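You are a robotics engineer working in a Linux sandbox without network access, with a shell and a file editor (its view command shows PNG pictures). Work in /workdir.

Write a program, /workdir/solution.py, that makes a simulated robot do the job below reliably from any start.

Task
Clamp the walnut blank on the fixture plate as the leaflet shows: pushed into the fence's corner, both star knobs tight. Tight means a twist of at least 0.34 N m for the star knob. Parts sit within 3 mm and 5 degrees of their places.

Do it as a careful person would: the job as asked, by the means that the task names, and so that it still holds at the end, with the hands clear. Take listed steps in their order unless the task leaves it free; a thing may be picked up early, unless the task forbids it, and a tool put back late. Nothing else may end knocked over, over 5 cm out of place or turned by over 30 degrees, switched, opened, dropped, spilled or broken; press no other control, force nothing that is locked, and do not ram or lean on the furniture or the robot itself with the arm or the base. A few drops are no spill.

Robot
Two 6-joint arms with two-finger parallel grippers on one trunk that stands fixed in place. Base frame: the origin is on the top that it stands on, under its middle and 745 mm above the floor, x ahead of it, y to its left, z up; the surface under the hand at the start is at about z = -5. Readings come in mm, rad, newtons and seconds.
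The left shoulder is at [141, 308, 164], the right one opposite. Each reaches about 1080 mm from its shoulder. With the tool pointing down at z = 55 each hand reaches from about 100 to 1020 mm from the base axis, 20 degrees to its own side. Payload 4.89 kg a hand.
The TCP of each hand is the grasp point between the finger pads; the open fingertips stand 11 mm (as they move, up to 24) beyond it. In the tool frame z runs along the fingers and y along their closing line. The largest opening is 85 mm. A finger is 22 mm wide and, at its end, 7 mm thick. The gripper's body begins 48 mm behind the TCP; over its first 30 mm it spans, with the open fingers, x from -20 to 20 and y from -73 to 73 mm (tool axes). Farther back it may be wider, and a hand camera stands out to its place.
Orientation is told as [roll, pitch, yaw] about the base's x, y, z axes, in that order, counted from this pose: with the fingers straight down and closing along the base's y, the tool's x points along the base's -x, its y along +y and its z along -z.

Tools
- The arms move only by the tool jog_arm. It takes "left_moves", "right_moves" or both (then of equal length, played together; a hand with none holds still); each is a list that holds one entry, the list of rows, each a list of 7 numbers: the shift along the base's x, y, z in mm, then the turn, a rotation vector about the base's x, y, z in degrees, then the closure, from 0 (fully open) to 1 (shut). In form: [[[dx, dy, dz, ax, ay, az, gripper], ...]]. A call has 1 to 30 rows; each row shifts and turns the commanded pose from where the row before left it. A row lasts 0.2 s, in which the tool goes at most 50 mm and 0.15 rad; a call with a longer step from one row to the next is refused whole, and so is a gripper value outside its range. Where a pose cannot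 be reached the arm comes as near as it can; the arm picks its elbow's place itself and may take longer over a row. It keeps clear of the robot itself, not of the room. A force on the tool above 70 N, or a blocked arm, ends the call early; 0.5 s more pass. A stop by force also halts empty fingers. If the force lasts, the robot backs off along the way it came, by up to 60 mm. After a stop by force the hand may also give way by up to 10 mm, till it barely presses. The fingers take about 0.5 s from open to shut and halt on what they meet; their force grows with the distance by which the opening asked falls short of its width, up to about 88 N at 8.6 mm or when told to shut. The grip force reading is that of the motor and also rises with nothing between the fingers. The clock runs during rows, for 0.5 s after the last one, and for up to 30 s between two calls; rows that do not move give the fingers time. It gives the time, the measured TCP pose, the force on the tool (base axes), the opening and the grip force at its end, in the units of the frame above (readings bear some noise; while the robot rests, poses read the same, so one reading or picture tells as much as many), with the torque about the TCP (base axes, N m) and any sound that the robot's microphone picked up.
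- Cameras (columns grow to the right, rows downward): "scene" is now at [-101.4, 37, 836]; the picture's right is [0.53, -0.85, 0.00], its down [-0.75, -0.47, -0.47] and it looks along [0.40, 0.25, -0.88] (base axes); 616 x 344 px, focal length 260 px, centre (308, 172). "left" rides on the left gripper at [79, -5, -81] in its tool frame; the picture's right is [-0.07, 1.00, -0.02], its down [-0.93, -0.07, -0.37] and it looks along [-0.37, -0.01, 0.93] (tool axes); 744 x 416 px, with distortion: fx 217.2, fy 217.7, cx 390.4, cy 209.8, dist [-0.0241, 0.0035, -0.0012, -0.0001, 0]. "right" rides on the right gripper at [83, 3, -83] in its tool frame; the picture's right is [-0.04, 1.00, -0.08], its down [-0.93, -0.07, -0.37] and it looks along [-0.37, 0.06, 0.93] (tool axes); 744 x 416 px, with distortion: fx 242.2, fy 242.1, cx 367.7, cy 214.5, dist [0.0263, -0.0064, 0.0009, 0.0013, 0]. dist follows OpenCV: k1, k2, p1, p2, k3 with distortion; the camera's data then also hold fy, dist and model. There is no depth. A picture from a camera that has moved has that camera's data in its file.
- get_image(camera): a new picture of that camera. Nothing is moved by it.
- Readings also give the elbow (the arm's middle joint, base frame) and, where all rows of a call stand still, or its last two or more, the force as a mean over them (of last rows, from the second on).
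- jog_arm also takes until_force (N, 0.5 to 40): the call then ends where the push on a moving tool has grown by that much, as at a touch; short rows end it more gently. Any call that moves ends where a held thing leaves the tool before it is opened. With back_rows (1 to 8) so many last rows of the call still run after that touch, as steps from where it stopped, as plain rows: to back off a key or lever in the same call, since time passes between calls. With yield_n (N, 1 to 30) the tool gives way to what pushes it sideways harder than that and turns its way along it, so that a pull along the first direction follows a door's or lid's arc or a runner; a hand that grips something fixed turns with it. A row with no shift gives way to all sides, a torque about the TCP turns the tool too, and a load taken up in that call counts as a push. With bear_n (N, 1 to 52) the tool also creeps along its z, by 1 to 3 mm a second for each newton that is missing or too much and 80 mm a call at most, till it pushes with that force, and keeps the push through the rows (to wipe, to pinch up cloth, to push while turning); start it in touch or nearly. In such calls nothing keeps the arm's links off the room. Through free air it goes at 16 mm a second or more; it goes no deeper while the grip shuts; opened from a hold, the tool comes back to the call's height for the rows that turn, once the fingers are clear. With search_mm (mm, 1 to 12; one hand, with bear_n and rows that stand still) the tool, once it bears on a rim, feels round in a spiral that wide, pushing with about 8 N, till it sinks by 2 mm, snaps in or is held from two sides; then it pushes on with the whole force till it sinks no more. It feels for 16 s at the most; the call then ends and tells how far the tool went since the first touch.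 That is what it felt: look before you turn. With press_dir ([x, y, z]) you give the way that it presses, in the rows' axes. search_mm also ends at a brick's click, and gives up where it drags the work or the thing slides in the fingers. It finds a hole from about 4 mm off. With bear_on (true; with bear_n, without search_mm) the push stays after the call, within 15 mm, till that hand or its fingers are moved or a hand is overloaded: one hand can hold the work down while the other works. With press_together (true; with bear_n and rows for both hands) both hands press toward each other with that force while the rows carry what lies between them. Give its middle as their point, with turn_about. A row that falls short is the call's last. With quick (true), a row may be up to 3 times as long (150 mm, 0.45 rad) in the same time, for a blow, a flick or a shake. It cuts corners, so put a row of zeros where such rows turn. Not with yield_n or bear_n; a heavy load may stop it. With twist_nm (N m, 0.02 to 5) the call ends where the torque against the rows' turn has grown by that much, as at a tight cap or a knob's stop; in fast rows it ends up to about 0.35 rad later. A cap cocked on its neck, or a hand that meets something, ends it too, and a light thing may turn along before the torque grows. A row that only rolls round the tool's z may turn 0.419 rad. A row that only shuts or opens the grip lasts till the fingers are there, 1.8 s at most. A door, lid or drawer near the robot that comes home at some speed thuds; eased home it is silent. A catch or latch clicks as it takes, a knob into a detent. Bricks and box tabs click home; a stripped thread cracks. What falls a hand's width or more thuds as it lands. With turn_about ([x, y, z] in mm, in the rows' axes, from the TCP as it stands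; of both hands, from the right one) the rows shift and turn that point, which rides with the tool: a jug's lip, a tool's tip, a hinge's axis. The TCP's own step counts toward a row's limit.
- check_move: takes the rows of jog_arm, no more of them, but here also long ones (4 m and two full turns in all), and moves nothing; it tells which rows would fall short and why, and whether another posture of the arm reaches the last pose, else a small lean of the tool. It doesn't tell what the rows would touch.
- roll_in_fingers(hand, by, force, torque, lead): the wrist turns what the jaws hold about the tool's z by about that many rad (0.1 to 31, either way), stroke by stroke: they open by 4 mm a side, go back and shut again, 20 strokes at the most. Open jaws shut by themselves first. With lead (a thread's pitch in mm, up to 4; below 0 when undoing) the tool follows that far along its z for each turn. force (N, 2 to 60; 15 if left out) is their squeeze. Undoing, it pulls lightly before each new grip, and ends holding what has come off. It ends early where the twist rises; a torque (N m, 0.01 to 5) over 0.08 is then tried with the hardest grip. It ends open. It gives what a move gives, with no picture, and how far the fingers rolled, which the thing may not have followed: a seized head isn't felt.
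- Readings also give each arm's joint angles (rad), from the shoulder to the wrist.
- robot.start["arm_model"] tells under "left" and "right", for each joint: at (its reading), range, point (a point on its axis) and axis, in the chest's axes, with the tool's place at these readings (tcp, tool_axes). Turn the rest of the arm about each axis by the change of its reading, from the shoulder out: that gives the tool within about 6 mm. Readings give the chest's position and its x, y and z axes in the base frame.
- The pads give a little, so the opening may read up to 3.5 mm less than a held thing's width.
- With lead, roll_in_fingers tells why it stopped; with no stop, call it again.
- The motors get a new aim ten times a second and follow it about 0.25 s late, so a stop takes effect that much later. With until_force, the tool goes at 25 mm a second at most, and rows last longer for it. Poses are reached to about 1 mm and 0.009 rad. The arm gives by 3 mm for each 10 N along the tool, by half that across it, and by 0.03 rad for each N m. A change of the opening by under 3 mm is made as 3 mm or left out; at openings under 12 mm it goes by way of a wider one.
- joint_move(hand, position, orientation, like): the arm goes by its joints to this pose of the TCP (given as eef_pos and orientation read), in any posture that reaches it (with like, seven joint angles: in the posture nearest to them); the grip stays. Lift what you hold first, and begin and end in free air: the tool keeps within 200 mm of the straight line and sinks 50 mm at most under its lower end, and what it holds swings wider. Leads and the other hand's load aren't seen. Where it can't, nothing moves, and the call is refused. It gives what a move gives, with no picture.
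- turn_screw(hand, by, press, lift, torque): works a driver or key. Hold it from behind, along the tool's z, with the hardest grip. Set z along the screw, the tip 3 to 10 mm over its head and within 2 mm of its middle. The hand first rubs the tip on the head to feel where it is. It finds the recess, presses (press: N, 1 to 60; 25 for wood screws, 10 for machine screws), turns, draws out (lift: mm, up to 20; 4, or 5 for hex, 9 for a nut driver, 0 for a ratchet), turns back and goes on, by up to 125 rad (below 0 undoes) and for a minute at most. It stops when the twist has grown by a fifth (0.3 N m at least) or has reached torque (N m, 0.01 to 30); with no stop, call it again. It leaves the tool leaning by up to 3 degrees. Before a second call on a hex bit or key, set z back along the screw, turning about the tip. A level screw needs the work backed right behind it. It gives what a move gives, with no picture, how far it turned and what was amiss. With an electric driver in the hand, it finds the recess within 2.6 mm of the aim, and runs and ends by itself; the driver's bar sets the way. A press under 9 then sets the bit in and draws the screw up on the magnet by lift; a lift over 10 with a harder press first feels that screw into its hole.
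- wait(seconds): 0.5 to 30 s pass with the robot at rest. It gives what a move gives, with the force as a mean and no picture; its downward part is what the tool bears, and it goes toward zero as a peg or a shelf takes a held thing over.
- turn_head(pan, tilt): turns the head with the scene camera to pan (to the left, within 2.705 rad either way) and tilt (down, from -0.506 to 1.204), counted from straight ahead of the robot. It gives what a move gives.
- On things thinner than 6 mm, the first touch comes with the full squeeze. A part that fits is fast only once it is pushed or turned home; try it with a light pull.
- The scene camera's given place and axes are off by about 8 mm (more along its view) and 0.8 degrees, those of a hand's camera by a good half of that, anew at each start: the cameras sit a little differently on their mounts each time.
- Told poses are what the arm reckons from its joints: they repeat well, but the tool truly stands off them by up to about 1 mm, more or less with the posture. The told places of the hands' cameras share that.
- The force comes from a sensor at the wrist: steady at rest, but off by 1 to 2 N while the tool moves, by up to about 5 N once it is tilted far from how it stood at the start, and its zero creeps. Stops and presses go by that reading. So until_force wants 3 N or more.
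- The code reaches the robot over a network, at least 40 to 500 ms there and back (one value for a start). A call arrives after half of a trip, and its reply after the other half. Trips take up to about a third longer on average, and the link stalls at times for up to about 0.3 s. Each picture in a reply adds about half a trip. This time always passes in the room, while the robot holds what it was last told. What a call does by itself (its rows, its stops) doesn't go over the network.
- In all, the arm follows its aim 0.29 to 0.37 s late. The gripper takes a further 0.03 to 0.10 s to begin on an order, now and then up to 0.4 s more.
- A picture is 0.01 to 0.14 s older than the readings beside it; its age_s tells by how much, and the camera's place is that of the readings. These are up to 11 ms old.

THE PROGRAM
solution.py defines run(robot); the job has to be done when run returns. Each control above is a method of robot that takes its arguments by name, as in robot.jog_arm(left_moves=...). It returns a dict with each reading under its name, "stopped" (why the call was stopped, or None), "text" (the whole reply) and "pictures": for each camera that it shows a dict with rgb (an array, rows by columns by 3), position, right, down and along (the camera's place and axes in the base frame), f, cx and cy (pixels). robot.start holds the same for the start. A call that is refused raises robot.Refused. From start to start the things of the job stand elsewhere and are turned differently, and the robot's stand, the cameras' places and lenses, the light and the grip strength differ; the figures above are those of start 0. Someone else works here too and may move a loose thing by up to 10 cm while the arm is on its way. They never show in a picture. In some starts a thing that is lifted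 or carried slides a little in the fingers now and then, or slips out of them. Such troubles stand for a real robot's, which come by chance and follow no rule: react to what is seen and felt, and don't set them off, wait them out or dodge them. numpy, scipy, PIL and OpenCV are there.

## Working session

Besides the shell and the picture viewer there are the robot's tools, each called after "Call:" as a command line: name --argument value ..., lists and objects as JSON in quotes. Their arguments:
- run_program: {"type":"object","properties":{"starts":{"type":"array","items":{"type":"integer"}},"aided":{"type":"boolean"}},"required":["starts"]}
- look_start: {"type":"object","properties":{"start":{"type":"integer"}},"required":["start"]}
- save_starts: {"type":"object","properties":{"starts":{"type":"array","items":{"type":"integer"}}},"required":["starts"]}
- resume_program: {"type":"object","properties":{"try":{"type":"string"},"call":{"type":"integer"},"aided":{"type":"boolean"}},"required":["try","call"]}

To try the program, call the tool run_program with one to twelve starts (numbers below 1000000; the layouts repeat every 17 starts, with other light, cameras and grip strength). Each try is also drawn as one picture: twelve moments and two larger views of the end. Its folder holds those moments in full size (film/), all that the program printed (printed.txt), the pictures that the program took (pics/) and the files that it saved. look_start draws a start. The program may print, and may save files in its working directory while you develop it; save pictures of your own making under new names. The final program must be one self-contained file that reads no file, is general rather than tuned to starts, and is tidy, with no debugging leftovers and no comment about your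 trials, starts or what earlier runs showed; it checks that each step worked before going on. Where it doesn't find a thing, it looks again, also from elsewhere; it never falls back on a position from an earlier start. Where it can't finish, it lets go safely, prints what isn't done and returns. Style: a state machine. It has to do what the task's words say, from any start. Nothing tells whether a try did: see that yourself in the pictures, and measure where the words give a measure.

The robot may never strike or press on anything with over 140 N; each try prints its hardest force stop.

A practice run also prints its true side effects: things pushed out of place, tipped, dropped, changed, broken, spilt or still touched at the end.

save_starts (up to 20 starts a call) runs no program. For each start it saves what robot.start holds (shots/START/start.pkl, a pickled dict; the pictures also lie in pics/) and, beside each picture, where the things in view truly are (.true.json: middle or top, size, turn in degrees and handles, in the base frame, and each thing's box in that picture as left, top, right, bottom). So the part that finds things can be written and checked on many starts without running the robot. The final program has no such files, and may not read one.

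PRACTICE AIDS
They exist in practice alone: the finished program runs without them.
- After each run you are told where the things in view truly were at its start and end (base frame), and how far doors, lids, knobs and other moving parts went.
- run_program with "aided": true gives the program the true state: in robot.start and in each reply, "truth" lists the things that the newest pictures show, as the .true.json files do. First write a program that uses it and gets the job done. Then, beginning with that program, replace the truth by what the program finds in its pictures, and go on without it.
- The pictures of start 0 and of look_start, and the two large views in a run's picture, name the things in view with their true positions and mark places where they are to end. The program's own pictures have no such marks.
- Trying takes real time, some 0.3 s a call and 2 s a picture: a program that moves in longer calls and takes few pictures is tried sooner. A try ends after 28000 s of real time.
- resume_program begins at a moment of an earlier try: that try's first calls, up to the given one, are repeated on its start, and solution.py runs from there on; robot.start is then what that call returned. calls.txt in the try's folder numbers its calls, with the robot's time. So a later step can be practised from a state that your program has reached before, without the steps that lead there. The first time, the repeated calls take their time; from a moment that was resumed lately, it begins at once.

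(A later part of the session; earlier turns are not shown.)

View /workdir/tmp/a.png

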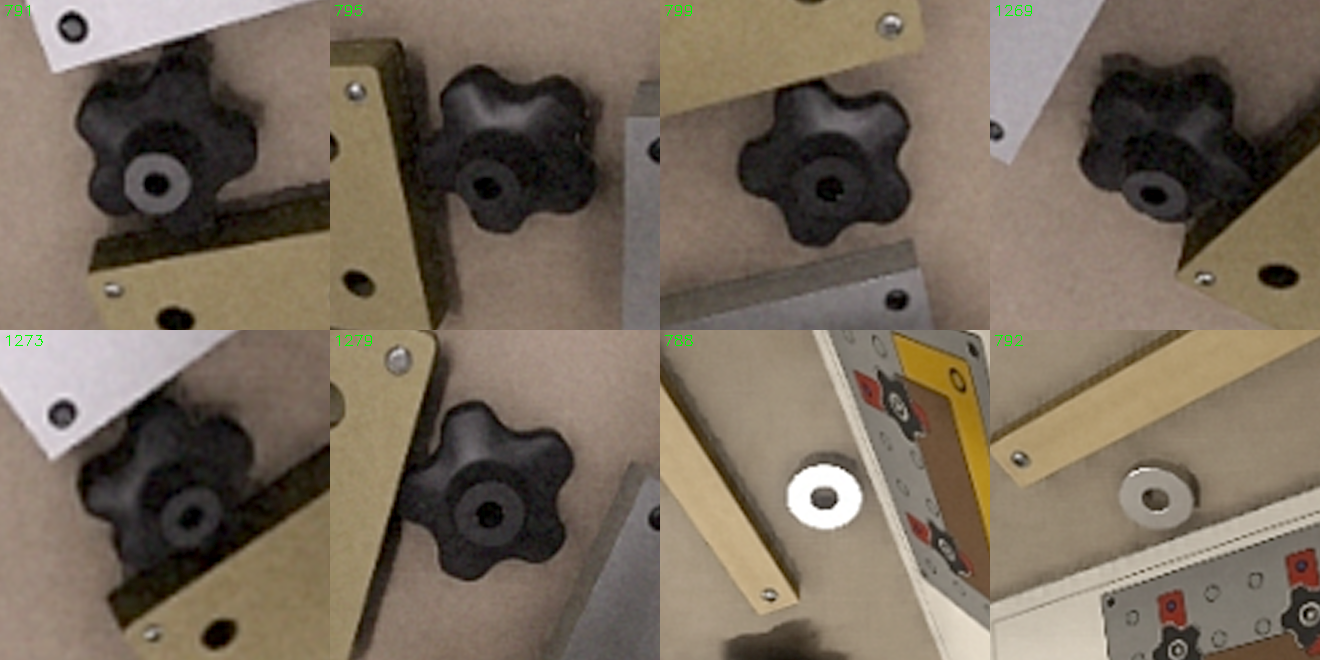

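```bash
cd /workdir && wc -l src/*.py && cat build && cat tmp/hook.py
```

```text
   139 src/a_head.py
   152 src/b_shapes.py
   219 src/c_vision.py
    66 src/d_find.py
   120 src/d_parts.py
    89 src/e_arm.py
   205 src/e_bench.py
   290 src/f_motion.py
   226 src/g_plan.py
   134 src/g_scout.py
   537 src/h_job.py
  2177 total
#!/bin/bash
# ./build [extra]: development build with the trace hook
cd /workdir; cat src/*.py "$@" tmp/hook.py > solution.py; python3 -m py_compile solution.py


import pickle as _pk, time as _tm
np.set_printoptions(precision=2,suppress=True,linewidth=160)
class _Tap:
    def __init__(s,robot): s._r=robot;s.start=robot.start;s.log=[('start',{},s._lean(robot.start))]
    def _lean(s,o):
        o=dict(o);o['pictures']={k:{a:b for a,b in p.items() if a!='rgb'} for k,p in o.get('pictures',{}).items()};return o
    def __getattr__(s,name):
        f=getattr(s._r,name)
        if name=='Refused':return f
        def call(**k):
            o=f(**k);s.log.append((name,k,s._lean(o)));return o
        return call
_run=run
def run(robot):
    tap=_Tap(robot);t0=_tm.process_time()
    import builtins
    out=open('trace.txt','w')
    globals()['trace']=lambda *a:builtins.print('[%d]'%(len(tap.log)-1),*a,file=out,flush=True)
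    try:_run(tap)
    finally:
        trace('cpu',round(_tm.process_time()-t0));_pk.dump(tap.log,open('tap.pkl','wb'))
```

```bash
cd /workdir && cat src/a_head.py src/b_shapes.py src/c_vision.py
```

```text
"""Clamp the walnut blank on the fixture plate, in the order of the leaflet.

Lengths are in mm and angles in rad. A pose is a 4 x 4 matrix, in the base frame unless its name says otherwise.
"""
import contextlib
import copy
import itertools
import math
from dataclasses import dataclass
from enum import Enum, auto
from functools import cached_property, lru_cache
from operator import attrgetter, itemgetter

import cv2
import numpy as np
from scipy.sparse.csgraph import dijkstra
from scipy.spatial.distance import cdist
from scipy.spatial.transform import Rotation

X, Y, Z = np.eye(3)
DEG = math.pi / 180


# ---------------------------------------------------------------- geometry

def turn(vector):
    """The rotation matrix of a rotation vector."""
    return cv2.Rodrigues(np.array(vector, float))[0]


def turn_vector(rotation):
    return Rotation.from_matrix(rotation).as_rotvec()


def turn_between(first, second):
    """The rotation vector that takes one direction into another."""
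    axis = np.cross(first, second)
    return unit(axis) * math.atan2(length(axis), first @ second)


def pose(position=(0, 0, 0), rotation=None):
    result = np.eye(4)
    result[:3, 3] = position
    if rotation is not None:
        result[:3, :3] = rotation
    return result


def inverse(frame):
    return pose(-frame[:3, 3] @ frame[:3, :3], frame[:3, :3].T)


def carry(frame, points):
    return np.asarray(points, float) @ frame[:3, :3].T + frame[:3, 3]


def shifted(frame, shift):
    return pose(frame[:3, 3] + shift, frame[:3, :3])


def nudged(frame, step):
    """The frame shifted by step[:3] and turned about its own origin by step[3:6], in its parent's axes."""
    return pose(frame[:3, 3] + step[:3], turn(step[3:6]) @ frame[:3, :3])


def way_between(frame, other):
    """The step by which one pose is nudged into another."""
    return np.concatenate([other[:3, 3] - frame[:3, 3], turn_vector(other[:3, :3] @ frame[:3, :3].T)])


def apart(frame, other):
    """The distance and the angle between two poses."""
    way = way_between(frame, other)
    return length(way[:3]), length(way[3:])


def spin(angle, centre=(0, 0, 0), axis=Z):
    """The motion that turns about an axis through a centre."""
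    rotation = turn(axis * angle)
    return pose(centre - rotation @ centre, rotation)


def heading(frame):
    return math.atan2(frame[1, 0], frame[0, 0])


def wrap(angle, period=2 * math.pi):
    return (angle + period / 2) % period - period / 2


def length(vector):
    return float(np.linalg.norm(vector))


def unit(vector):
    return vector / np.maximum(np.linalg.norm(vector, axis=-1, keepdims=True), 1e-9)


def circle(radius, z, x=0.0, y=0.0, count=24):
    angles = np.arange(count) * 2 * math.pi / count
    return np.column_stack([x + radius * np.cos(angles), y + radius * np.sin(angles), np.full(count, z)])


def lathe(profile, x=0.0, y=0.0, count=24):
    return np.vstack([circle(radius, z, x, y, count) for radius, z in profile])


def prism(outline, low, high):
    return np.array([(x, y, z) for z in (low, high) for x, y in outline], float)


def box(xs, ys, zs):
    return np.array(list(itertools.product(xs, ys, zs)), float)


def level_grid(xs, ys, z):
    return np.stack([*np.meshgrid(xs, ys, indexing="ij"), np.full((len(xs), len(ys)), float(z))], axis=-1)


def solve(residuals, spread, start=None, rounds=3, soft=0.5):
    """Robust least squares for unknowns that are expected within `spread` of zero; a spread of 0 fixes one."""
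    spread = np.asarray(spread, float)
    free = np.flatnonzero(spread)
    value = np.zeros(len(spread)) if start is None else np.array(start, float)
    for _ in range(rounds):
        now = residuals(value)
        slope = np.empty((len(now), len(free)))
        for column, index in enumerate(free):
            probe = value.copy()
            probe[index] += 1e-3 * spread[index]
            slope[:, column] = (residuals(probe) - now) / 1e-3
        step = np.zeros(len(free))
        for _ in range(4):
            weighted = slope.T / (1 + ((now + slope @ step) / soft) ** 2) / (2 * soft) ** 2
            step = -np.linalg.solve(weighted @ slope + np.eye(len(free)), weighted @ now + value[free] / spread[free])
        value[free] += step * spread[free]
    return value


# ---------------------------------------------------------------- shapes

# A tint weighs the logs of red, green and blue so that their sum is higher inside an outline than outside.
RED, BLUE, YELLOW, BROWN = (1.0, -0.8, -0.4), (-0.7, -0.4, 1.1), (0.6, 0.5, -1.1), (1.1, -0.4, -0.75)
BLACK, DARK, BRIGHT, ANY_TINT = (-0.8, -0.45, 0.35), (-0.33, -0.33, -0.33), (0.33, 0.33, 0.33), (0.0, 0.0, 0.0)


class Shape:
    """A union of convex pieces, with rims: circles that show as an edge from the side where they run anticlockwise."""

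    def __init__(self, pieces, tint=ANY_TINT, rims=()):
        groups = list(pieces) + [rim for rim, _ in rims]
        self.corners = np.vstack(groups).astype(float)
        indices = np.split(np.arange(len(self.corners)), np.cumsum([len(group) for group in groups])[:-1])
        self.pieces = indices[:len(pieces)]
        self.rims = [(index, rim_tint) for index, (_, rim_tint) in zip(indices[len(pieces):], rims)]
        self.tint = tint

    def scaled(self, scale):
        other = copy.copy(self)
        other.corners = self.corners * scale
        return other

    def untinted(self):
        other = copy.copy(self)
        other.tint = ANY_TINT
        return other

    @property
    def middle(self):
        return (self.corners.min(axis=0) + self.corners.max(axis=0)) / 2

    @property
    def radius(self):
        return float(np.linalg.norm(self.corners - self.middle, axis=1).max())

    def resting(self, rotation, spot):
        """The pose in which the shape, turned so, has its middle above the spot and rests at the spot's height."""
        x, y, _ = rotation @ self.middle
        return pose(np.subtract(spot, (x, y, (self.corners @ rotation[2]).min())), rotation)

    def placed(self, frame):
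        return [(frame, self.corners[piece]) for piece in self.pieces]


class Solids:
    """Boxes and upright cylinders, each the bound of a convex piece in that piece's frame."""

    def __init__(self, framed_pieces):
        lows, highs = (np.array([bound(piece, axis=0) for _, piece in framed_pieces]) for bound in (np.min, np.max))
        self.axes = np.hstack([frame[:3, :3] for frame, _ in framed_pieces])
        self.middles = (lows + highs) / 2 + [frame[:3, 3] @ frame[:3, :3] for frame, _ in framed_pieces]
        halves = (highs - lows) / 2
        self.radii = halves[:, :2].min(axis=1) * [len(piece) >= 24 for _, piece in framed_pieces]
        self.halves = halves - np.outer(self.radii, (1, 1, 0))

    def room(self, balls):
        """How far the balls keep from each solid."""
        beyond = np.abs((balls[:, :3] @ self.axes).reshape(len(balls), -1, 3) - self.middles) - self.halves
        beyond = np.maximum(beyond, 0)
        aside = np.maximum(np.sqrt(beyond[..., 0] ** 2 + beyond[..., 1] ** 2) - self.radii, 0)
        return (np.sqrt(aside ** 2 + beyond[..., 2] ** 2) - balls[:, 3:]).min(axis=0)

    def hide(self, points, eye):
        """Which points lie in a solid or behind one, seen from the eye."""
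        local = (points @ self.axes).reshape(-1, *self.middles.shape) - self.middles
        heading_for = (eye @ self.axes).reshape(-1, 3) - self.middles - local + 1e-9
        halves = self.halves + np.outer(self.radii, (1, 1, 0)) - 0.8
        crossings = (-halves - local) / heading_for, (halves - local) / heading_for
        enter, leave = np.minimum(*crossings).max(axis=2), np.maximum(*crossings).min(axis=2)
        return (np.maximum(enter, 0) < np.minimum(leave, 1)).any(axis=1)


# The kit at a hole pitch of 40. The plate's frame lies in the middle of its top, with x toward the fence.
PLATE_SIZE, HOLE_DEPTH, STUD_HEIGHT, THREAD_PITCH = np.array([180.0, 260.0, 20.0]), 14.6, 41.1, 1.25
HOLES = list(itertools.product(range(-60, 61, 40), range(-100, 101, 40)))
PIN_HOLES, STUDS, POST_HOLES = [(60, 100), (60, -60)], [(-20, 60), (-20, -60)], [(-60, 60), (-60, -60)]
PLAIN_HOLES = [hole for hole in HOLES if hole not in PIN_HOLES + STUDS + POST_HOLES]
PLATE_MARKS = Shape([], rims=[(circle(6.1, 0, *hole), DARK) for hole in PLAIN_HOLES]
                    + [(circle(11, 0, *hole), YELLOW) for hole in PIN_HOLES]
                    + [(circle(11, 0, *hole), BLUE) for hole in POST_HOLES])
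PLATE_RINGS = Shape([circle(12.5, 0, *hole) for hole in PIN_HOLES + POST_HOLES])
LEAFLET = Shape([np.array([(-91.6, -199.5, 6), (-91.6, 199.5, 6), (51.6, 199.5, 252), (51.6, -199.5, 252)])], BRIGHT)
RACK = Shape([box((-8, 8), (-75, 75), (0, 8))])
BLOCK = Shape([box((-52.5, 52.5), (-52.5, 52.5), (0, 19))],
              rims=[(circle(6.3, 19, x, y), DARK) for x in (-28, 28) for y in (-28, 28)])


def bore(radius, height, x=0.0, y=0.0):
    """The two rims of a hole through a flat part."""
    return [(circle(radius, height, x, y), ANY_TINT), (circle(radius, 0, x, y)[::-1], ANY_TINT)]


def star(radius, x=0.0, y=0.0, count=24):
    return lathe([(radius - 1, 14), (radius, 16), (radius, 22.7), (radius - 1.4, 24.7)], x, y, count)


SHAPES = {
    "pin": Shape([lathe([(4.65, 0), (5.8, 1.15), (5.8, 40.85), (4.65, 42)])], YELLOW),
    "fence": Shape([box((-14, 176), (-14, 14), (0, 12)), box((-14, 14), (-57.8, 0), (0, 12))], YELLOW,
                   bore(6.1, 12) + bore(6.1, 12, 160)),
    "blank": Shape([box((-85, 85), (-28, 28), (0, 18))], BROWN),
    "post": Shape([lathe([(4.6, 0), (5.6, 1), (5.6, 14)]), lathe([(10.75, 13.4), (10.75, 31)]),
                   lathe([(3.8, 30), (3.8, 42.8), (2.8, 43.8)])], BLUE),
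    "arm": Shape([prism([(-41.7, -11.9), (26.4, -11.9), (41.7, -6.7), (41.7, 6.7), (26.4, 11.9), (-41.7, 11.9)], 0, 10)],
                 RED, bore(4.4, 10, 10) + bore(4.4, 10, -30)),
    "washer": Shape([lathe([(12, 0), (12, 5)])], ANY_TINT, bore(4.45, 5)),
    "knob": Shape([lathe([(9, 0), (9, 24)]), star(20)] + [star(9.1, x, y, 12) for x, y, _ in circle(17.85, 0, count=5)],
                  BLACK, [(circle(7.8, 24.8), DARK)])}

# The ways that a part can rest, as a turn in degrees, each with the yaws to try against the long way of its patch.
EITHER_WAY = (-8, 0, 8, 172, 180, 188)
RESTS = {"pin": {(0, 0, 0): [0], (0, 90, 0): [0]},
         "fence": {(0, 0, 0): EITHER_WAY},
         "blank": {(0, 0, 0): (-4, 0, 4), (90, 0, 0): (-4, 0, 4)},
         "post": {(0, 0, 0): [0], (0, 90, 0): (0, 180)},
         "arm": {(0, 0, 0): (0, 180), (90, 0, 0): (0, 180)},
         "washer": {(0, 0, 0): [0]},
         "knob": {(0, 0, 0): range(0, 72, 18), (0, -41, 0): range(0, 360, 45), (0, 180, 0): range(0, 72, 18)}}


def along_thread(frame, axis, angle):
    """The pose after a turn on an upright thread through a point."""
    return shifted(spin(angle, axis) @ frame, Z * THREAD_PITCH * angle / (2 * math.pi))


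def finger_tip(gap):
    """How far the fingertips stand beyond the TCP at this gap."""
    return math.sqrt(57.5 ** 2 - (gap / 2 - 5.6) ** 2) - 33


def pad_pieces(gap):
    tip = finger_tip(gap)
    return [box((-11, 11), (side * gap / 2, side * (gap / 2 + 7)), (tip - 37.5, tip)) for side in (1, -1)]


def hand_pieces(gap):
    """The gripper as convex pieces in the tool frame."""
    tip, inner = finger_tip(gap), gap / 2
    knuckle_z = -68 - 0.23 * gap
    finger = [
        np.vstack([box((-7.5, 7.5), (inner + 5, inner + 13), (tip - 20, tip - 7)),
                   box((-8, 8), (inner + 2, inner + 15), (tip - 50, tip - 36))]),
        np.vstack([box((-14, 14), (inner + 1, inner + 14), (tip - 50, tip - 39)),
                   box((-20, 20), (0.6 * inner + 3, 0.6 * inner + 17), (0.6 * tip - 60, 0.6 * tip - 53)),
                   box((-20, 20), (7, 20), (-84, -76))]),
        np.vstack([box((-14, 14), (inner + 8, inner + 32), (tip - 56, tip - 45)),
                   box((-14, 14), (25, 62 + 0.1 * gap), (knuckle_z - 8, knuckle_z + 5))])]
    return (pad_pieces(gap) + [piece * (1, side, 1) for piece in finger for side in (1, -1)]
            + [lathe([(39, -150), (39, -85), (30, -64)], count=12)])


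# ---------------------------------------------------------------- pictures and contour fitting

class Mount:
    """How a camera truly sits, against the place that the robot tells for it."""

    def __init__(self):
        self.error = np.eye(4)
        self.calibrated = False


class View:
    """One picture with its camera, the robot's body as balls, and for a hand's camera the tool's pose and gap."""

    def __init__(self, picture, mount, tool=None, gap=None, body=()):
        self.raw = np.ascontiguousarray(picture["rgb"], np.uint8)
        self.height, self.width = self.raw.shape[:2]
        axes = np.column_stack([picture["right"], picture["down"], picture["along"]])
        self.told = pose(picture["position"], Rotation.from_matrix(axes).as_matrix())
        self.focal = np.array([picture["f"], picture.get("fy", picture["f"])], float)
        self.centre = np.array([picture["cx"], picture["cy"]], float) - 0.5
        self.distortion = np.array(picture.get("dist", np.zeros(5)), float)
        self.mount, self.tool, self.gap, self.body = mount, tool, gap, body

    @property
    def eye(self):
        return self.told @ self.mount.error

    @cached_property
    def logs(self):
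        return np.log(cv2.GaussianBlur(self.raw.astype(np.float32), (0, 0), 0.7) + 8)

    def flat(self, points, eye=None):
        """Points on the undistorted image plane at unit distance."""
        eye = self.eye if eye is None else eye
        local = (points - eye[:3, 3]) @ eye[:3, :3]
        return np.clip(local[..., :2] / np.maximum(local[..., 2:], 1e-3), -30, 30)

    def pixels(self, flat):
        k1, k2, p1, p2, k3 = self.distortion
        x, y = flat[..., 0], flat[..., 1]
        square = x * x + y * y
        fade = np.minimum(1, 4.5 / np.maximum(square, 1e-9))
        near = square * fade
        radial = 1 + near * (k1 + near * (k2 + near * k3))
        bent = np.stack([x * radial + fade * (2 * p1 * x * y + p2 * (square + 2 * x * x)),
                         y * radial + fade * (p1 * (square + 2 * y * y) + 2 * p2 * x * y)], axis=-1)
        return bent * self.focal + self.centre

    def project(self, points, eye=None):
        return self.pixels(self.flat(np.asarray(points, float), eye))

    def rays(self, pixels):
        flat = (np.asarray(pixels, float) - self.centre) / self.focal
        for _ in range(8):
            flat = flat + (pixels - self.pixels(flat)) / self.focal
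        return unit(np.concatenate([flat, np.ones_like(flat[..., :1])], axis=-1)) @ self.eye[:3, :3].T

    def remoteness(self, point):
        """A point's distance, made larger toward the picture's border."""
        sight = point - self.eye[:3, 3]
        return length(sight) / max(unit(sight) @ self.eye[:3, 2], 0.01) ** 2

    def on_level(self, pixels, z):
        """Where the rays of these pixels meet the level z."""
        rays, origin = self.rays(pixels), self.eye[:3, 3]
        return origin + rays * (z - origin[2]) / np.minimum(rays[..., 2:], -0.02)

    @cached_property
    def open_area(self):
        """The pixels that the robot doesn't cover."""
        covered = np.zeros((self.height, self.width), np.uint8)
        if self.tool is not None:
            self.paint(covered, Shape(hand_pieces(self.gap)), self.tool)
            margin = 5 if self.mount.calibrated else 25
            covered = cv2.dilate(covered, np.ones((margin, margin), np.uint8))
        eye = self.eye
        for *centre, radius in self.body:
            sight = centre - eye[:3, 3]
            if sight @ eye[:3, 2] > radius:
                self.paint(covered, Shape([circle(0.85 * radius, 0, count=10)]), pose(centre, turn(turn_between(Z, sight))))
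        covered[:2] = covered[-2:] = covered[:, :2] = covered[:, -2:] = 1
        return covered == 0

    def without(self, shape, frame):
        """This view with the pixels of a shape left out."""
        covered, other = np.zeros((self.height, self.width), np.uint8), copy.copy(self)
        self.paint(covered, shape, frame)
        other.open_area = self.open_area & (covered == 0)
        return other

    def paint(self, image, shape, frame, origin=(0, 0)):
        corners = np.round((self.project(carry(frame, shape.corners)) - origin) * 8).astype(np.int32)
        for piece in shape.pieces:
            cv2.fillConvexPoly(image, cv2.convexHull(corners[piece]), 1, shift=3)

    def lookup(self, image, pixels):
        column = np.clip(np.round(pixels[..., 0]).astype(int), 0, self.width - 1)
        row = np.clip(np.round(pixels[..., 1]).astype(int), 0, self.height - 1)
        return image[row, column]

    def shows(self, points):
        return self.lookup(self.open_area, self.project(points))

    def resample(self, points):
        """The logs of the colours at a grid of points, and which of the points are in sight."""
        pixels = self.project(points)
        logs = cv2.remap(self.logs, pixels.astype(np.float32), None, cv2.INTER_LINEAR,
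                         borderMode=cv2.BORDER_REPLICATE)
        return logs, self.lookup(self.open_area, pixels)


def hull_order(flat):
    return cv2.convexHull(flat.astype(np.float32), returnPoints=False)[:, 0]


def depth_inside(points, polygon):
    """How far points lie inside a convex, counter-clockwise polygon; negative outside."""
    along = unit(np.roll(polygon, -1, axis=0) - polygon)
    inward = np.column_stack([-along[:, 1], along[:, 0]])
    return (points @ inward.T - np.sum(polygon * inward, axis=1)).min(axis=1)


class Contour:
    """Points along the outline of a shape in one view, each with the picture's edge that lies nearest."""

    def __init__(self, view, shape, corners, reach, solids=None, spacing=1.5):
        self.view = view
        flat = view.flat(corners) * view.focal[0]
        eye = view.eye[:3, 3]
        hulls = [piece[hull_order(flat[piece])] for piece in shape.pieces]
        loops = [(hull, shape.tint, True) for hull in hulls]
        for rim, tint in shape.rims:
            a, b, c = corners[rim[[0, len(rim) // 3, 2 * len(rim) // 3]]]
            if unit(np.cross(b - a, c - a)) @ unit(eye - a) > 0.25:
                loops.append((rim[::-1], tint, False))
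        first = np.concatenate([loop for loop, _, _ in loops] + [[]]).astype(int)
        second = np.concatenate([np.roll(loop, -1) for loop, _, _ in loops] + [[]]).astype(int)
        owner = np.repeat(np.arange(len(loops)), [len(loop) for loop, _, _ in loops]).astype(int)
        sides = np.linalg.norm(flat[second] - flat[first], axis=1)
        ends = np.cumsum(sides)
        marks = np.arange(spacing / 2, sides.sum(), max(spacing, sides.sum() / 900))
        side = np.minimum(np.searchsorted(ends, marks), len(sides) - 1)
        first, second, owner = first[side], second[side], owner[side]
        share = (1 - (ends[side] - marks) / sides[side])[:, None]
        points = flat[first] * (1 - share) + flat[second] * share
        along = unit(flat[second] - flat[first])
        outward = np.column_stack([along[:, 1], -along[:, 0]])
        pixels = view.pixels(points / view.focal[0])
        keep = view.lookup(view.open_area, pixels)
        outer = np.array([is_outer for _, _, is_outer in loops], bool)[owner]
        for hull in hulls if len(hulls) > 1 else []:
            keep &= ~outer | (depth_inside(points + 0.7 * outward, flat[hull]) < 0)
        places = corners[first] * (1 - share) + corners[second] * share
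        if solids is not None:
            keep &= ~solids.hide(places, eye)
        self.tolerance = 0.5 + 0.5 * view.focal[0] / np.maximum((places[keep] - eye) @ view.eye[:3, 2], 50)
        along = unit(view.pixels((points + along) / view.focal[0]) - pixels)[keep]
        self.first, self.second, self.share, self.outer = first[keep], second[keep], share[keep], outer[keep]
        self.normals = np.column_stack([along[:, 1], -along[:, 0]])
        self.pixels = pixels[keep]
        self.offsets, self.found = np.zeros(keep.sum()), np.zeros(keep.sum(), bool)
        if keep.any():
            self._find_edges(np.array([tint for _, tint, _ in loops])[owner[keep]], along, reach)
        self.edges = self.pixels + self.normals * self.offsets[:, None]

    def _find_edges(self, tints, along, reach):
        steps = np.arange(-math.ceil(reach) - 2, math.ceil(reach) + 2.1, 0.5)
        grid = self.pixels[:, None] + self.normals[:, None] * steps[:, None]
        low = np.maximum(grid.min(axis=(0, 1)).astype(int) - 5, 0)
        high = grid.max(axis=(0, 1)).astype(int) + 6
        patch = cv2.GaussianBlur(self.view.raw[low[1]:high[1], low[0]:high[0]].astype(np.float32), (0, 0), 0.6)
        profile = sum(cv2.remap(patch, (grid - low + along[:, None] * aside).astype(np.float32), None,
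                                cv2.INTER_CUBIC, borderMode=cv2.BORDER_REPLICATE) for aside in (-0.7, 0, 0.7)) / 3
        profile = np.maximum(profile, 0)
        slope = np.linalg.norm(profile[:, 5:-1] + profile[:, 4:-2] - profile[:, 2:-4] - profile[:, 1:-5], axis=2) / 3
        logs = np.log(profile + 8)
        change = logs[:, 1:-7] - logs[:, 7:-1]
        contrast = np.where(tints.any(axis=1)[:, None], np.einsum("nsc,nc->ns", change, tints),
                            np.linalg.norm(change, axis=2))
        before, here, after = slope[:, :-2], slope[:, 1:-1], slope[:, 2:]
        steps = steps[4:-4]
        sharp = here / (profile[:, 4:-4].mean(axis=2) + 25)
        merit = np.sqrt(sharp) * np.clip(contrast, 0, 0.6) * np.exp(-(steps / reach) ** 2)
        merit *= (here >= before) & (here > after) & (contrast > 0.07) & (sharp > 0.03) & (np.abs(steps) <= reach)
        best = np.arange(len(merit)), merit.argmax(axis=1)
        bend = np.minimum(before[best] - 2 * here[best] + after[best], -1e-6)
        self.found = merit[best] > 0
        self.offsets = (steps[best[1]] + 0.25 * (before[best] - after[best]) / bend) * self.found

    def misses(self, corners, eye=None):
        """How many pixels the outline with these corners lies off each edge that was found."""
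        points = corners[self.first] * (1 - self.share) + corners[self.second] * self.share
        return np.sum((self.view.project(points, eye) - self.edges) * self.normals, axis=1)[self.found]

    @property
    def hits(self):
        return self.found & (np.abs(self.offsets) < self.tolerance)


def fit(views, shape, place, spread, reaches=(5, 3, 2), solids=None, start=None):
    """Fit the unknowns of place(unknowns, view) -> corners to the views' edges.

    Returns the unknowns and the share of the outline that lies on an edge.
    """
    value = np.zeros(len(spread)) if start is None else start
    for reach in reaches:
        contours = [Contour(view, shape, place(value, view), reach, solids) for view in views]
        value = solve(lambda trial: np.concatenate([c.misses(place(trial, c.view)) for c in contours]),
                      spread, value, rounds=1, soft=max(0.35, reach / 5))
    hits = np.concatenate([Contour(view, shape, place(value, view), 2, solids).hits for view in views])
    return value, hits.sum() / (len(hits) + 10)


def fit_pose(views, shape, frame, spread, reaches=(5, 3, 2), solids=None):
    step, support = fit(views, shape, lambda trial, _: carry(nudged(frame, trial), shape.corners),
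                        spread, reaches, solids)
    return nudged(frame, step), support
```

```bash
cd /workdir && cat src/d_find.py src/d_parts.py src/e_arm.py
```

```text
# ---------------------------------------------------------------- finding the plate

def spots(image, size):
    """How much an image stands out from its surroundings, in spots of about this size."""
    return cv2.GaussianBlur(image, (0, 0), 0.3 * size) - cv2.GaussianBlur(image, (0, 0), 0.9 * size)


def peaks(image, floor, size, most):
    """The indices of the highest local maxima."""
    found = np.argwhere((image > floor) & (image == cv2.dilate(image, np.ones((size, size), np.uint8))))
    return found[np.argsort(-image[tuple(found.T)])[:most]]


def find_plate(view):
    """The plate's pose and the kit's scale from one view, or None. Any two dark spots may be the pins' holes."""
    cell, top = 2.0, 14.0
    grid = level_grid(np.arange(0, 700, cell), np.arange(-650, 850, cell), top)
    logs, seen = view.resample(grid)
    dark, yellow, blue = (spots(logs @ np.float32(tint), size / cell) * seen
                          for tint, size in ((DARK, 10), (YELLOW, 18), (BLUE, 18)))
    holes = peaks(dark, 0.06, 7, 250) @ (1, 1j)
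    first, second = (np.ravel(side) for side in np.meshgrid(holes, holes))
    twist = (first - second) / (complex(*PIN_HOLES[0]) - complex(*PIN_HOLES[1]))
    likely = np.abs(np.abs(twist) * cell - 0.96) < 0.12
    first, twist = first[likely], twist[likely]
    middle = first - twist * complex(*PIN_HOLES[0])

    def evidence(image, places, enough):
        at = middle[:, None] + twist[:, None] * (np.array(places) @ (1, 1j))
        rows, columns = (np.clip(np.round(part).astype(int), 0, size - 1)
                         for part, size in zip((at.real, at.imag), image.shape))
        return np.clip(image[rows, columns] / enough, 0, 1).mean(axis=1)

    merit = 2 * evidence(dark, PLAIN_HOLES, 0.12) + evidence(yellow, PIN_HOLES, 0.1) + evidence(blue, POST_HOLES, 0.1)
    if not np.any(merit > 2.9):
        return None
    best = merit.argmax()
    scale = abs(twist[best]) * cell
    plate = pose(grid[0, 0] + cell * np.array([middle[best].real, middle[best].imag, 0]), turn(Z * np.angle(twist[best])))
    step, support = fit([view], PLATE_MARKS, lambda trial, _: carry(nudged(plate, trial), PLATE_MARKS.corners * (scale + trial[6])),
                        [5, 5, 0, 0.01, 0.01, 0.04, 0.03], (3, 2, 2))
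    return (nudged(plate, step), scale + step[6]) if support > 0.5 else None


def sight_plate(view, plate, scale, solids=None):
    """The edges of the plate's marks in a view whose camera may be some way off, or None."""
    marks = PLATE_MARKS.scaled(scale)
    seen, support = max((fit_pose([view], marks, shifted(plate, (dx, dy, 0)), [10, 10, 10, 0.02, 0.02, 0.03],
                                  (6, 4, 3, 2, 2), solids) for dx in (-8, 0, 8) for dy in (-8, 0, 8)),
                        key=lambda result: result[1])
    contour = Contour(view, marks, carry(seen, marks.corners), 2, solids)
    return contour if support > 0.6 and contour.hits.sum() > 60 else None


def calibrate(contours, plate, scale, plate_spread):
    """The error of a camera's mount, the plate's pose and the kit's scale that agree best with these sightings."""
    def misses(trial):
        corners = carry(nudged(plate, trial[6:12]), PLATE_MARKS.corners * (scale + trial[12]))
        return np.concatenate([contour.misses(corners, nudged(contour.view.told, play) @ nudged(np.eye(4), trial[:6]))
                               for contour, play in zip(contours, trial[13:].reshape(-1, 6))])

    spread = [4, 4, 8, 0.01, 0.01, 0.01] + plate_spread + [0.4, 0.4, 0.4, 0.001, 0.001, 0.001] * len(contours)
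    found = solve(misses, spread, rounds=5, soft=0.4)
    return nudged(np.eye(4), found[:6]), nudged(plate, found[6:12]), scale + found[12]


# ---------------------------------------------------------------- finding loose parts

ON_ITS_SUPPORT = [8, 8, 0, 0, 0, 0.2]


def patches(view, tint):
    """The pixels of each region that stands out from its surroundings in this tint."""
    image = view.logs @ np.float32(tint)
    levels = np.arange(np.percentile(image[view.open_area], 25), image.max(), 0.07)[::-1]
    cores = []
    for level in levels:
        count, labels, stats, _ = cv2.connectedComponentsWithStats(((image > level) & view.open_area).astype(np.uint8))
        known = {labels[pixel]: (area, told) for pixel, area, told in sorted(cores, key=lambda core: core[1])}
        cores = []
        for label in 1 + np.flatnonzero((stats[1:, 4] >= 16) & (stats[1:, 4] < 40000)):
            left, top, width, height, area = stats[label]
            pixels = np.argwhere(labels[top:top + height, left:left + width] == label) + (top, left)
            before, told = known.get(label, (0, 0))
            steady = area - before < 0.25 * area + 2 * math.sqrt(area)
            if steady and area > 1.4 * told:
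                told = area
                yield pixels[:, ::-1]
            cores.append((tuple(pixels[0]), area, told))


def overlap(view, shape, frame, pixels):
    """Slide a pose along its level onto a patch. Returns the share of overlap with the patch, and the pose."""
    margin = np.ptp(pixels, axis=0).max() // 2 + 6
    low = np.maximum(pixels.min(axis=0) - margin, 0)
    high = pixels.max(axis=0) + margin
    in_sight = view.open_area[low[1]:high[1], low[0]:high[0]]
    for settled in (False, True):
        cover = np.zeros(in_sight.shape, np.uint8)
        view.paint(cover, shape, frame, low)
        moments = cv2.moments(cover & in_sight, True)
        if not 0.45 < moments["m00"] / len(pixels) < 2.2:
            return 0.0, frame
        if settled:
            shared = int(cover[pixels[:, 1] - low[1], pixels[:, 0] - low[0]].sum())
            return shared / (moments["m00"] + len(pixels) - shared), frame
        centres = [low + np.array([moments["m10"], moments["m01"]]) / moments["m00"], pixels.mean(axis=0)]
        frame = shifted(frame, np.diff(view.on_level(np.array(centres), carry(frame, shape.middle)[2]), axis=0)[0])


def guesses(view, kind, shape, height_at):
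    """Rough poses of parts of this kind in a view, best first, each with its overlap."""
    found = []
    size = np.sort(np.ptp(shape.corners, axis=0))
    for pixels in patches(view, shape.tint):
        centre = pixels.mean(axis=0)
        spot = view.on_level(centre, height_at(view.on_level(centre, 15)) + size[0] / 2)
        sight = spot - view.eye[:3, 3]
        area = len(pixels) * (unit(sight) @ view.eye[:3, 2]) ** 3 * (length(sight) / view.focal[0]) ** 2
        if unit(sight)[2] > -0.45 or not 0.6 * size[0] * size[1] < area < 1.8 * size[1] * size[2]:
            continue
        spot[2] = height_at(spot)
        (xx, xy), (_, yy) = np.cov(view.on_level(pixels[::1 + len(pixels) // 200], spot[2])[:, :2].T)
        long_way = math.atan2(2 * xy, xx - yy) / 2
        for rest, yaws in RESTS[kind].items():
            frames = [shape.resting(turn(Z * (long_way + yaw * DEG)) @ turn(np.multiply(rest, DEG)), spot) for yaw in yaws]
            if overlap(view, shape, frames[0], pixels)[0] > 0.3:
                found.append(max((overlap(view, shape, frame, pixels) for frame in frames), key=itemgetter(0)))
    return sorted((guess for guess in found if guess[0] > 0.55), key=itemgetter(0), reverse=True)


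def edge_field(views, grid):
    """The views' edges on a grid of points, as vectors at twice an edge's angle. Near, steep views count most."""
    total, weights = np.zeros(grid.shape[:2], complex), 1e-12
    for view in views:
        logs, seen = view.resample(grid)
        along, across = np.gradient(logs, axis=(0, 1))
        edges = ((along + 1j * across) ** 2).sum(axis=2)
        sight = view.eye[:3, 3] - grid
        weight = seen * (sight[..., 2] / (sight ** 2).sum(axis=2)) ** 2
        total += weight * edges / (np.abs(edges) + 0.06 ** 2)
        weights = weights + weight
    return np.dstack([total.real / weights, total.imag / weights]).astype(np.float32)


def outline_template(shape, rotation, cell):
    """The outline of a turned shape from above, in the form of an edge field."""
    corners = ((shape.corners - shape.middle) @ rotation.T)[:, :2] / cell
    half = np.ceil(np.abs(corners).max(axis=0)).astype(int) + 3
    cover = np.zeros(4 * (2 * half + 1), np.float32)
    for piece in shape.pieces:
        cv2.fillConvexPoly(cover, cv2.convexHull(np.int32(4 * (corners[piece] + half) + 2)[:, ::-1].copy()), 1)
    along, across = np.gradient(cv2.resize(cover, None, fx=0.25, fy=0.25, interpolation=cv2.INTER_AREA))
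    edges = (along + 1j * across) ** 2
    return np.dstack([edges.real, edges.imag]) / np.abs(edges).sum()


def outline_guesses(views, shape, area, rotations):
    """Rough poses of a shape that rests on the area, a grid of points, best first; rotations are in the grid's axes."""
    cell = length(area[1, 0] - area[0, 0])
    axes = turn(turn_between(X, area[1, 0] - area[0, 0]))
    field = edge_field(views, area + 0.85 * np.ptp(shape.corners @ rotations[0][2]) * Z)
    merits = []
    for rotation in rotations:
        template = outline_template(shape, rotation, cell)
        padded = np.pad(field, [(size // 2, size // 2) for size in template.shape[:2]] + [(0, 0)])
        merits.append(cv2.matchTemplate(padded, template, cv2.TM_CCORR))
    best, which = np.max(merits, axis=0), np.argmax(merits, axis=0)
    return [shape.resting(axes @ rotations[which[at]], area[at]) for at in map(tuple, peaks(best, 0.15, 9, 8))]


def fit_leaning(views, shape, frame, solids):
    """The best pose near this one of a part that may lean on something, found by random hops, and its support."""
    chance, centre = np.random.default_rng(0), pose(shape.middle)
    corners, best = carry(inverse(centre), shape.corners), (frame @ centre, 0.0)
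    tilt = min(0.4, 18 / shape.radius)
    spread = np.array([5, 5, 7, tilt, tilt, tilt])
    for hop in range(30):
        start = nudged(best[0], chance.normal(size=6) * spread * (hop % 3) / 2)
        step, support = fit(views, shape, lambda trial, _: carry(nudged(start, trial), corners),
                            spread, (12, 8, 5, 3, 2, 2), solids)
        best = max(best, (nudged(start, step), support), key=itemgetter(1))
    return best[0] @ inverse(centre), best[1]



# ---------------------------------------------------------------- the arms' kinematics and what they can hit

UPPER_ARM, FOREARM, WRIST_ASIDE, WRIST_LINK, TOOL_LENGTH = 425.0, 392.0, 134.0, 100.0, 242.0
WIDEST_GAP = 85.2
DOWN = np.diag([-1.0, 1.0, -1.0])


def tool_axes(yaw, pitch=0.0, roll=0.0):
    return turn(Z * yaw) @ turn(Y * pitch) @ turn(X * roll) @ DOWN


def beads(start, end, radius, count):
    """A row of balls, each as its centre and its radius."""
    return np.column_stack([np.linspace(start, end, count), np.full(count, radius)])


def link_balls():
    """The arm's links as balls, each centre a blend of the arm's joints and axes: those near the base, and the rest."""
    shoulder, elbow, wrist, aside, link, forward, up = np.eye(7)
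    knee = wrist - WRIST_LINK * link
    near = [beads(shoulder - 160 * up, shoulder - 125 * up, 50, 2), beads(shoulder - 60 * up, shoulder + 20 * up, 61, 4),
            beads(shoulder + 40 * aside, shoulder + 155 * aside, 62, 4),
            beads(0.9 * shoulder + 0.1 * elbow + 138 * aside, elbow + 138 * aside, 50, 9)]
    far = [beads(elbow, elbow + 150 * aside, 68, 4), beads(elbow + 7 * aside, knee - 127 * aside, 44, 9),
           beads(knee - 140 * aside, knee, 44, 4), beads(knee - 15 * link, wrist, 44, 3),
           beads(wrist - 15 * forward, wrist + 145 * forward, 42, 6)]
    return np.vstack(near), np.vstack(far)


NEAR_LINKS, FAR_LINKS = link_balls()
LINKS = np.vstack([NEAR_LINKS, FAR_LINKS])
COLUMN, NEAR = slice(6), slice(len(NEAR_LINKS))
MOVING, HAND = slice(6, None), slice(len(LINKS) - 13, None)
COLLAR = lathe([(107, 30), (107, 78)])  # Around each arm's foot; the robot lets no hand into it.
MAST = np.vstack([beads((0, 0, 0), (0, 0, 30), 46, 2), beads((0, 0, 60), (-150, 0, 830), 21, 30)])


@lru_cache(maxsize=None)
def hand_balls(gap):
    """The fingers and the camera as balls in the tool frame."""
    tip, inner = finger_tip(gap), gap / 2
    finger = np.vstack([beads((x, inner + 3.5, tip - 3.5), (x, inner + 3.5, tip - 33), 3.5, 5) for x in (-7.5, 0, 7.5)]
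                       + [beads((x, inner + 8, tip - 12), (x, inner + 9, tip - 32), 5, 3) for x in (-3, 3)]
                       + [beads((0, inner + 17, tip - 52), (0, 46 + 0.1 * gap, -70 - 0.23 * gap), 16, 3),
                          beads((0, 0.6 * inner + 8, 0.6 * tip - 66), (0, 14, -80), 20, 2)])
    return np.vstack([finger, finger * (1, -1, 1, 1), beads((78, 0, -88), (55, 0, -125), 21, 2)])


def carry_balls(frame, balls):
    return np.column_stack([carry(frame, balls[:, :3]), balls[:, 3]])


def lowest(balls):
    return float((balls[:, 2] - balls[:, 3]).min())


def room_between(balls, others):
    return float((cdist(balls[:, :3], others[:, :3]) - balls[:, 3:] - others[:, 3]).min())


class Posture:
    """An arm with its elbow up and its tool at a given pose. Its wrist is offset toward the robot's middle."""

    def __init__(self, shoulder, tool):
        self.tool = tool
        inward = -math.copysign(1, shoulder[1])
        forward = tool[:3, 2]
        wrist = tool[:3, 3] - TOOL_LENGTH * forward
        dx, dy, dz = wrist - shoulder
        radius = math.sqrt(max(dx * dx + dy * dy - WRIST_ASIDE ** 2, 1.0))
        self.pan = wrap(math.atan2(dy, dx) - math.atan2(inward * WRIST_ASIDE, radius))
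        ahead = np.array([math.cos(self.pan), math.sin(self.pan), 0.0])
        link = (forward @ ahead) * Z - forward[2] * ahead
        square = length(link)
        link = link / max(square, 1e-6)
        out, up = radius - WRIST_LINK * (link @ ahead), dz - WRIST_LINK * link[2]
        cosine = (out * out + up * up - UPPER_ARM ** 2 - FOREARM ** 2) / (2 * UPPER_ARM * FOREARM)
        bend = math.acos(min(max(cosine, -1), 1))
        lean = math.atan2(out, up) - math.atan2(FOREARM * math.sin(bend), UPPER_ARM + FOREARM * cosine)
        elbow = shoulder + UPPER_ARM * (math.sin(lean) * ahead + math.cos(lean) * Z)
        self.roll = math.atan2(-link @ tool[:3, 1], -link @ tool[:3, 0])
        self.in_reach = (radius > 70 and abs(self.pan) < 2.9 and -1.5 < lean < 1.8 and 0.3 < bend < 2.83
                         and square > 0.45 and abs(self.roll) < 2.93)
        self.skeleton = np.array([shoulder, elbow, wrist, (-inward * ahead[1], inward * ahead[0], 0), link, forward, Z])

    def balls(self, hand):
        return np.vstack([np.column_stack([LINKS[:, :-1] @ self.skeleton, LINKS[:, -1]]), carry_balls(self.tool, hand)])
```

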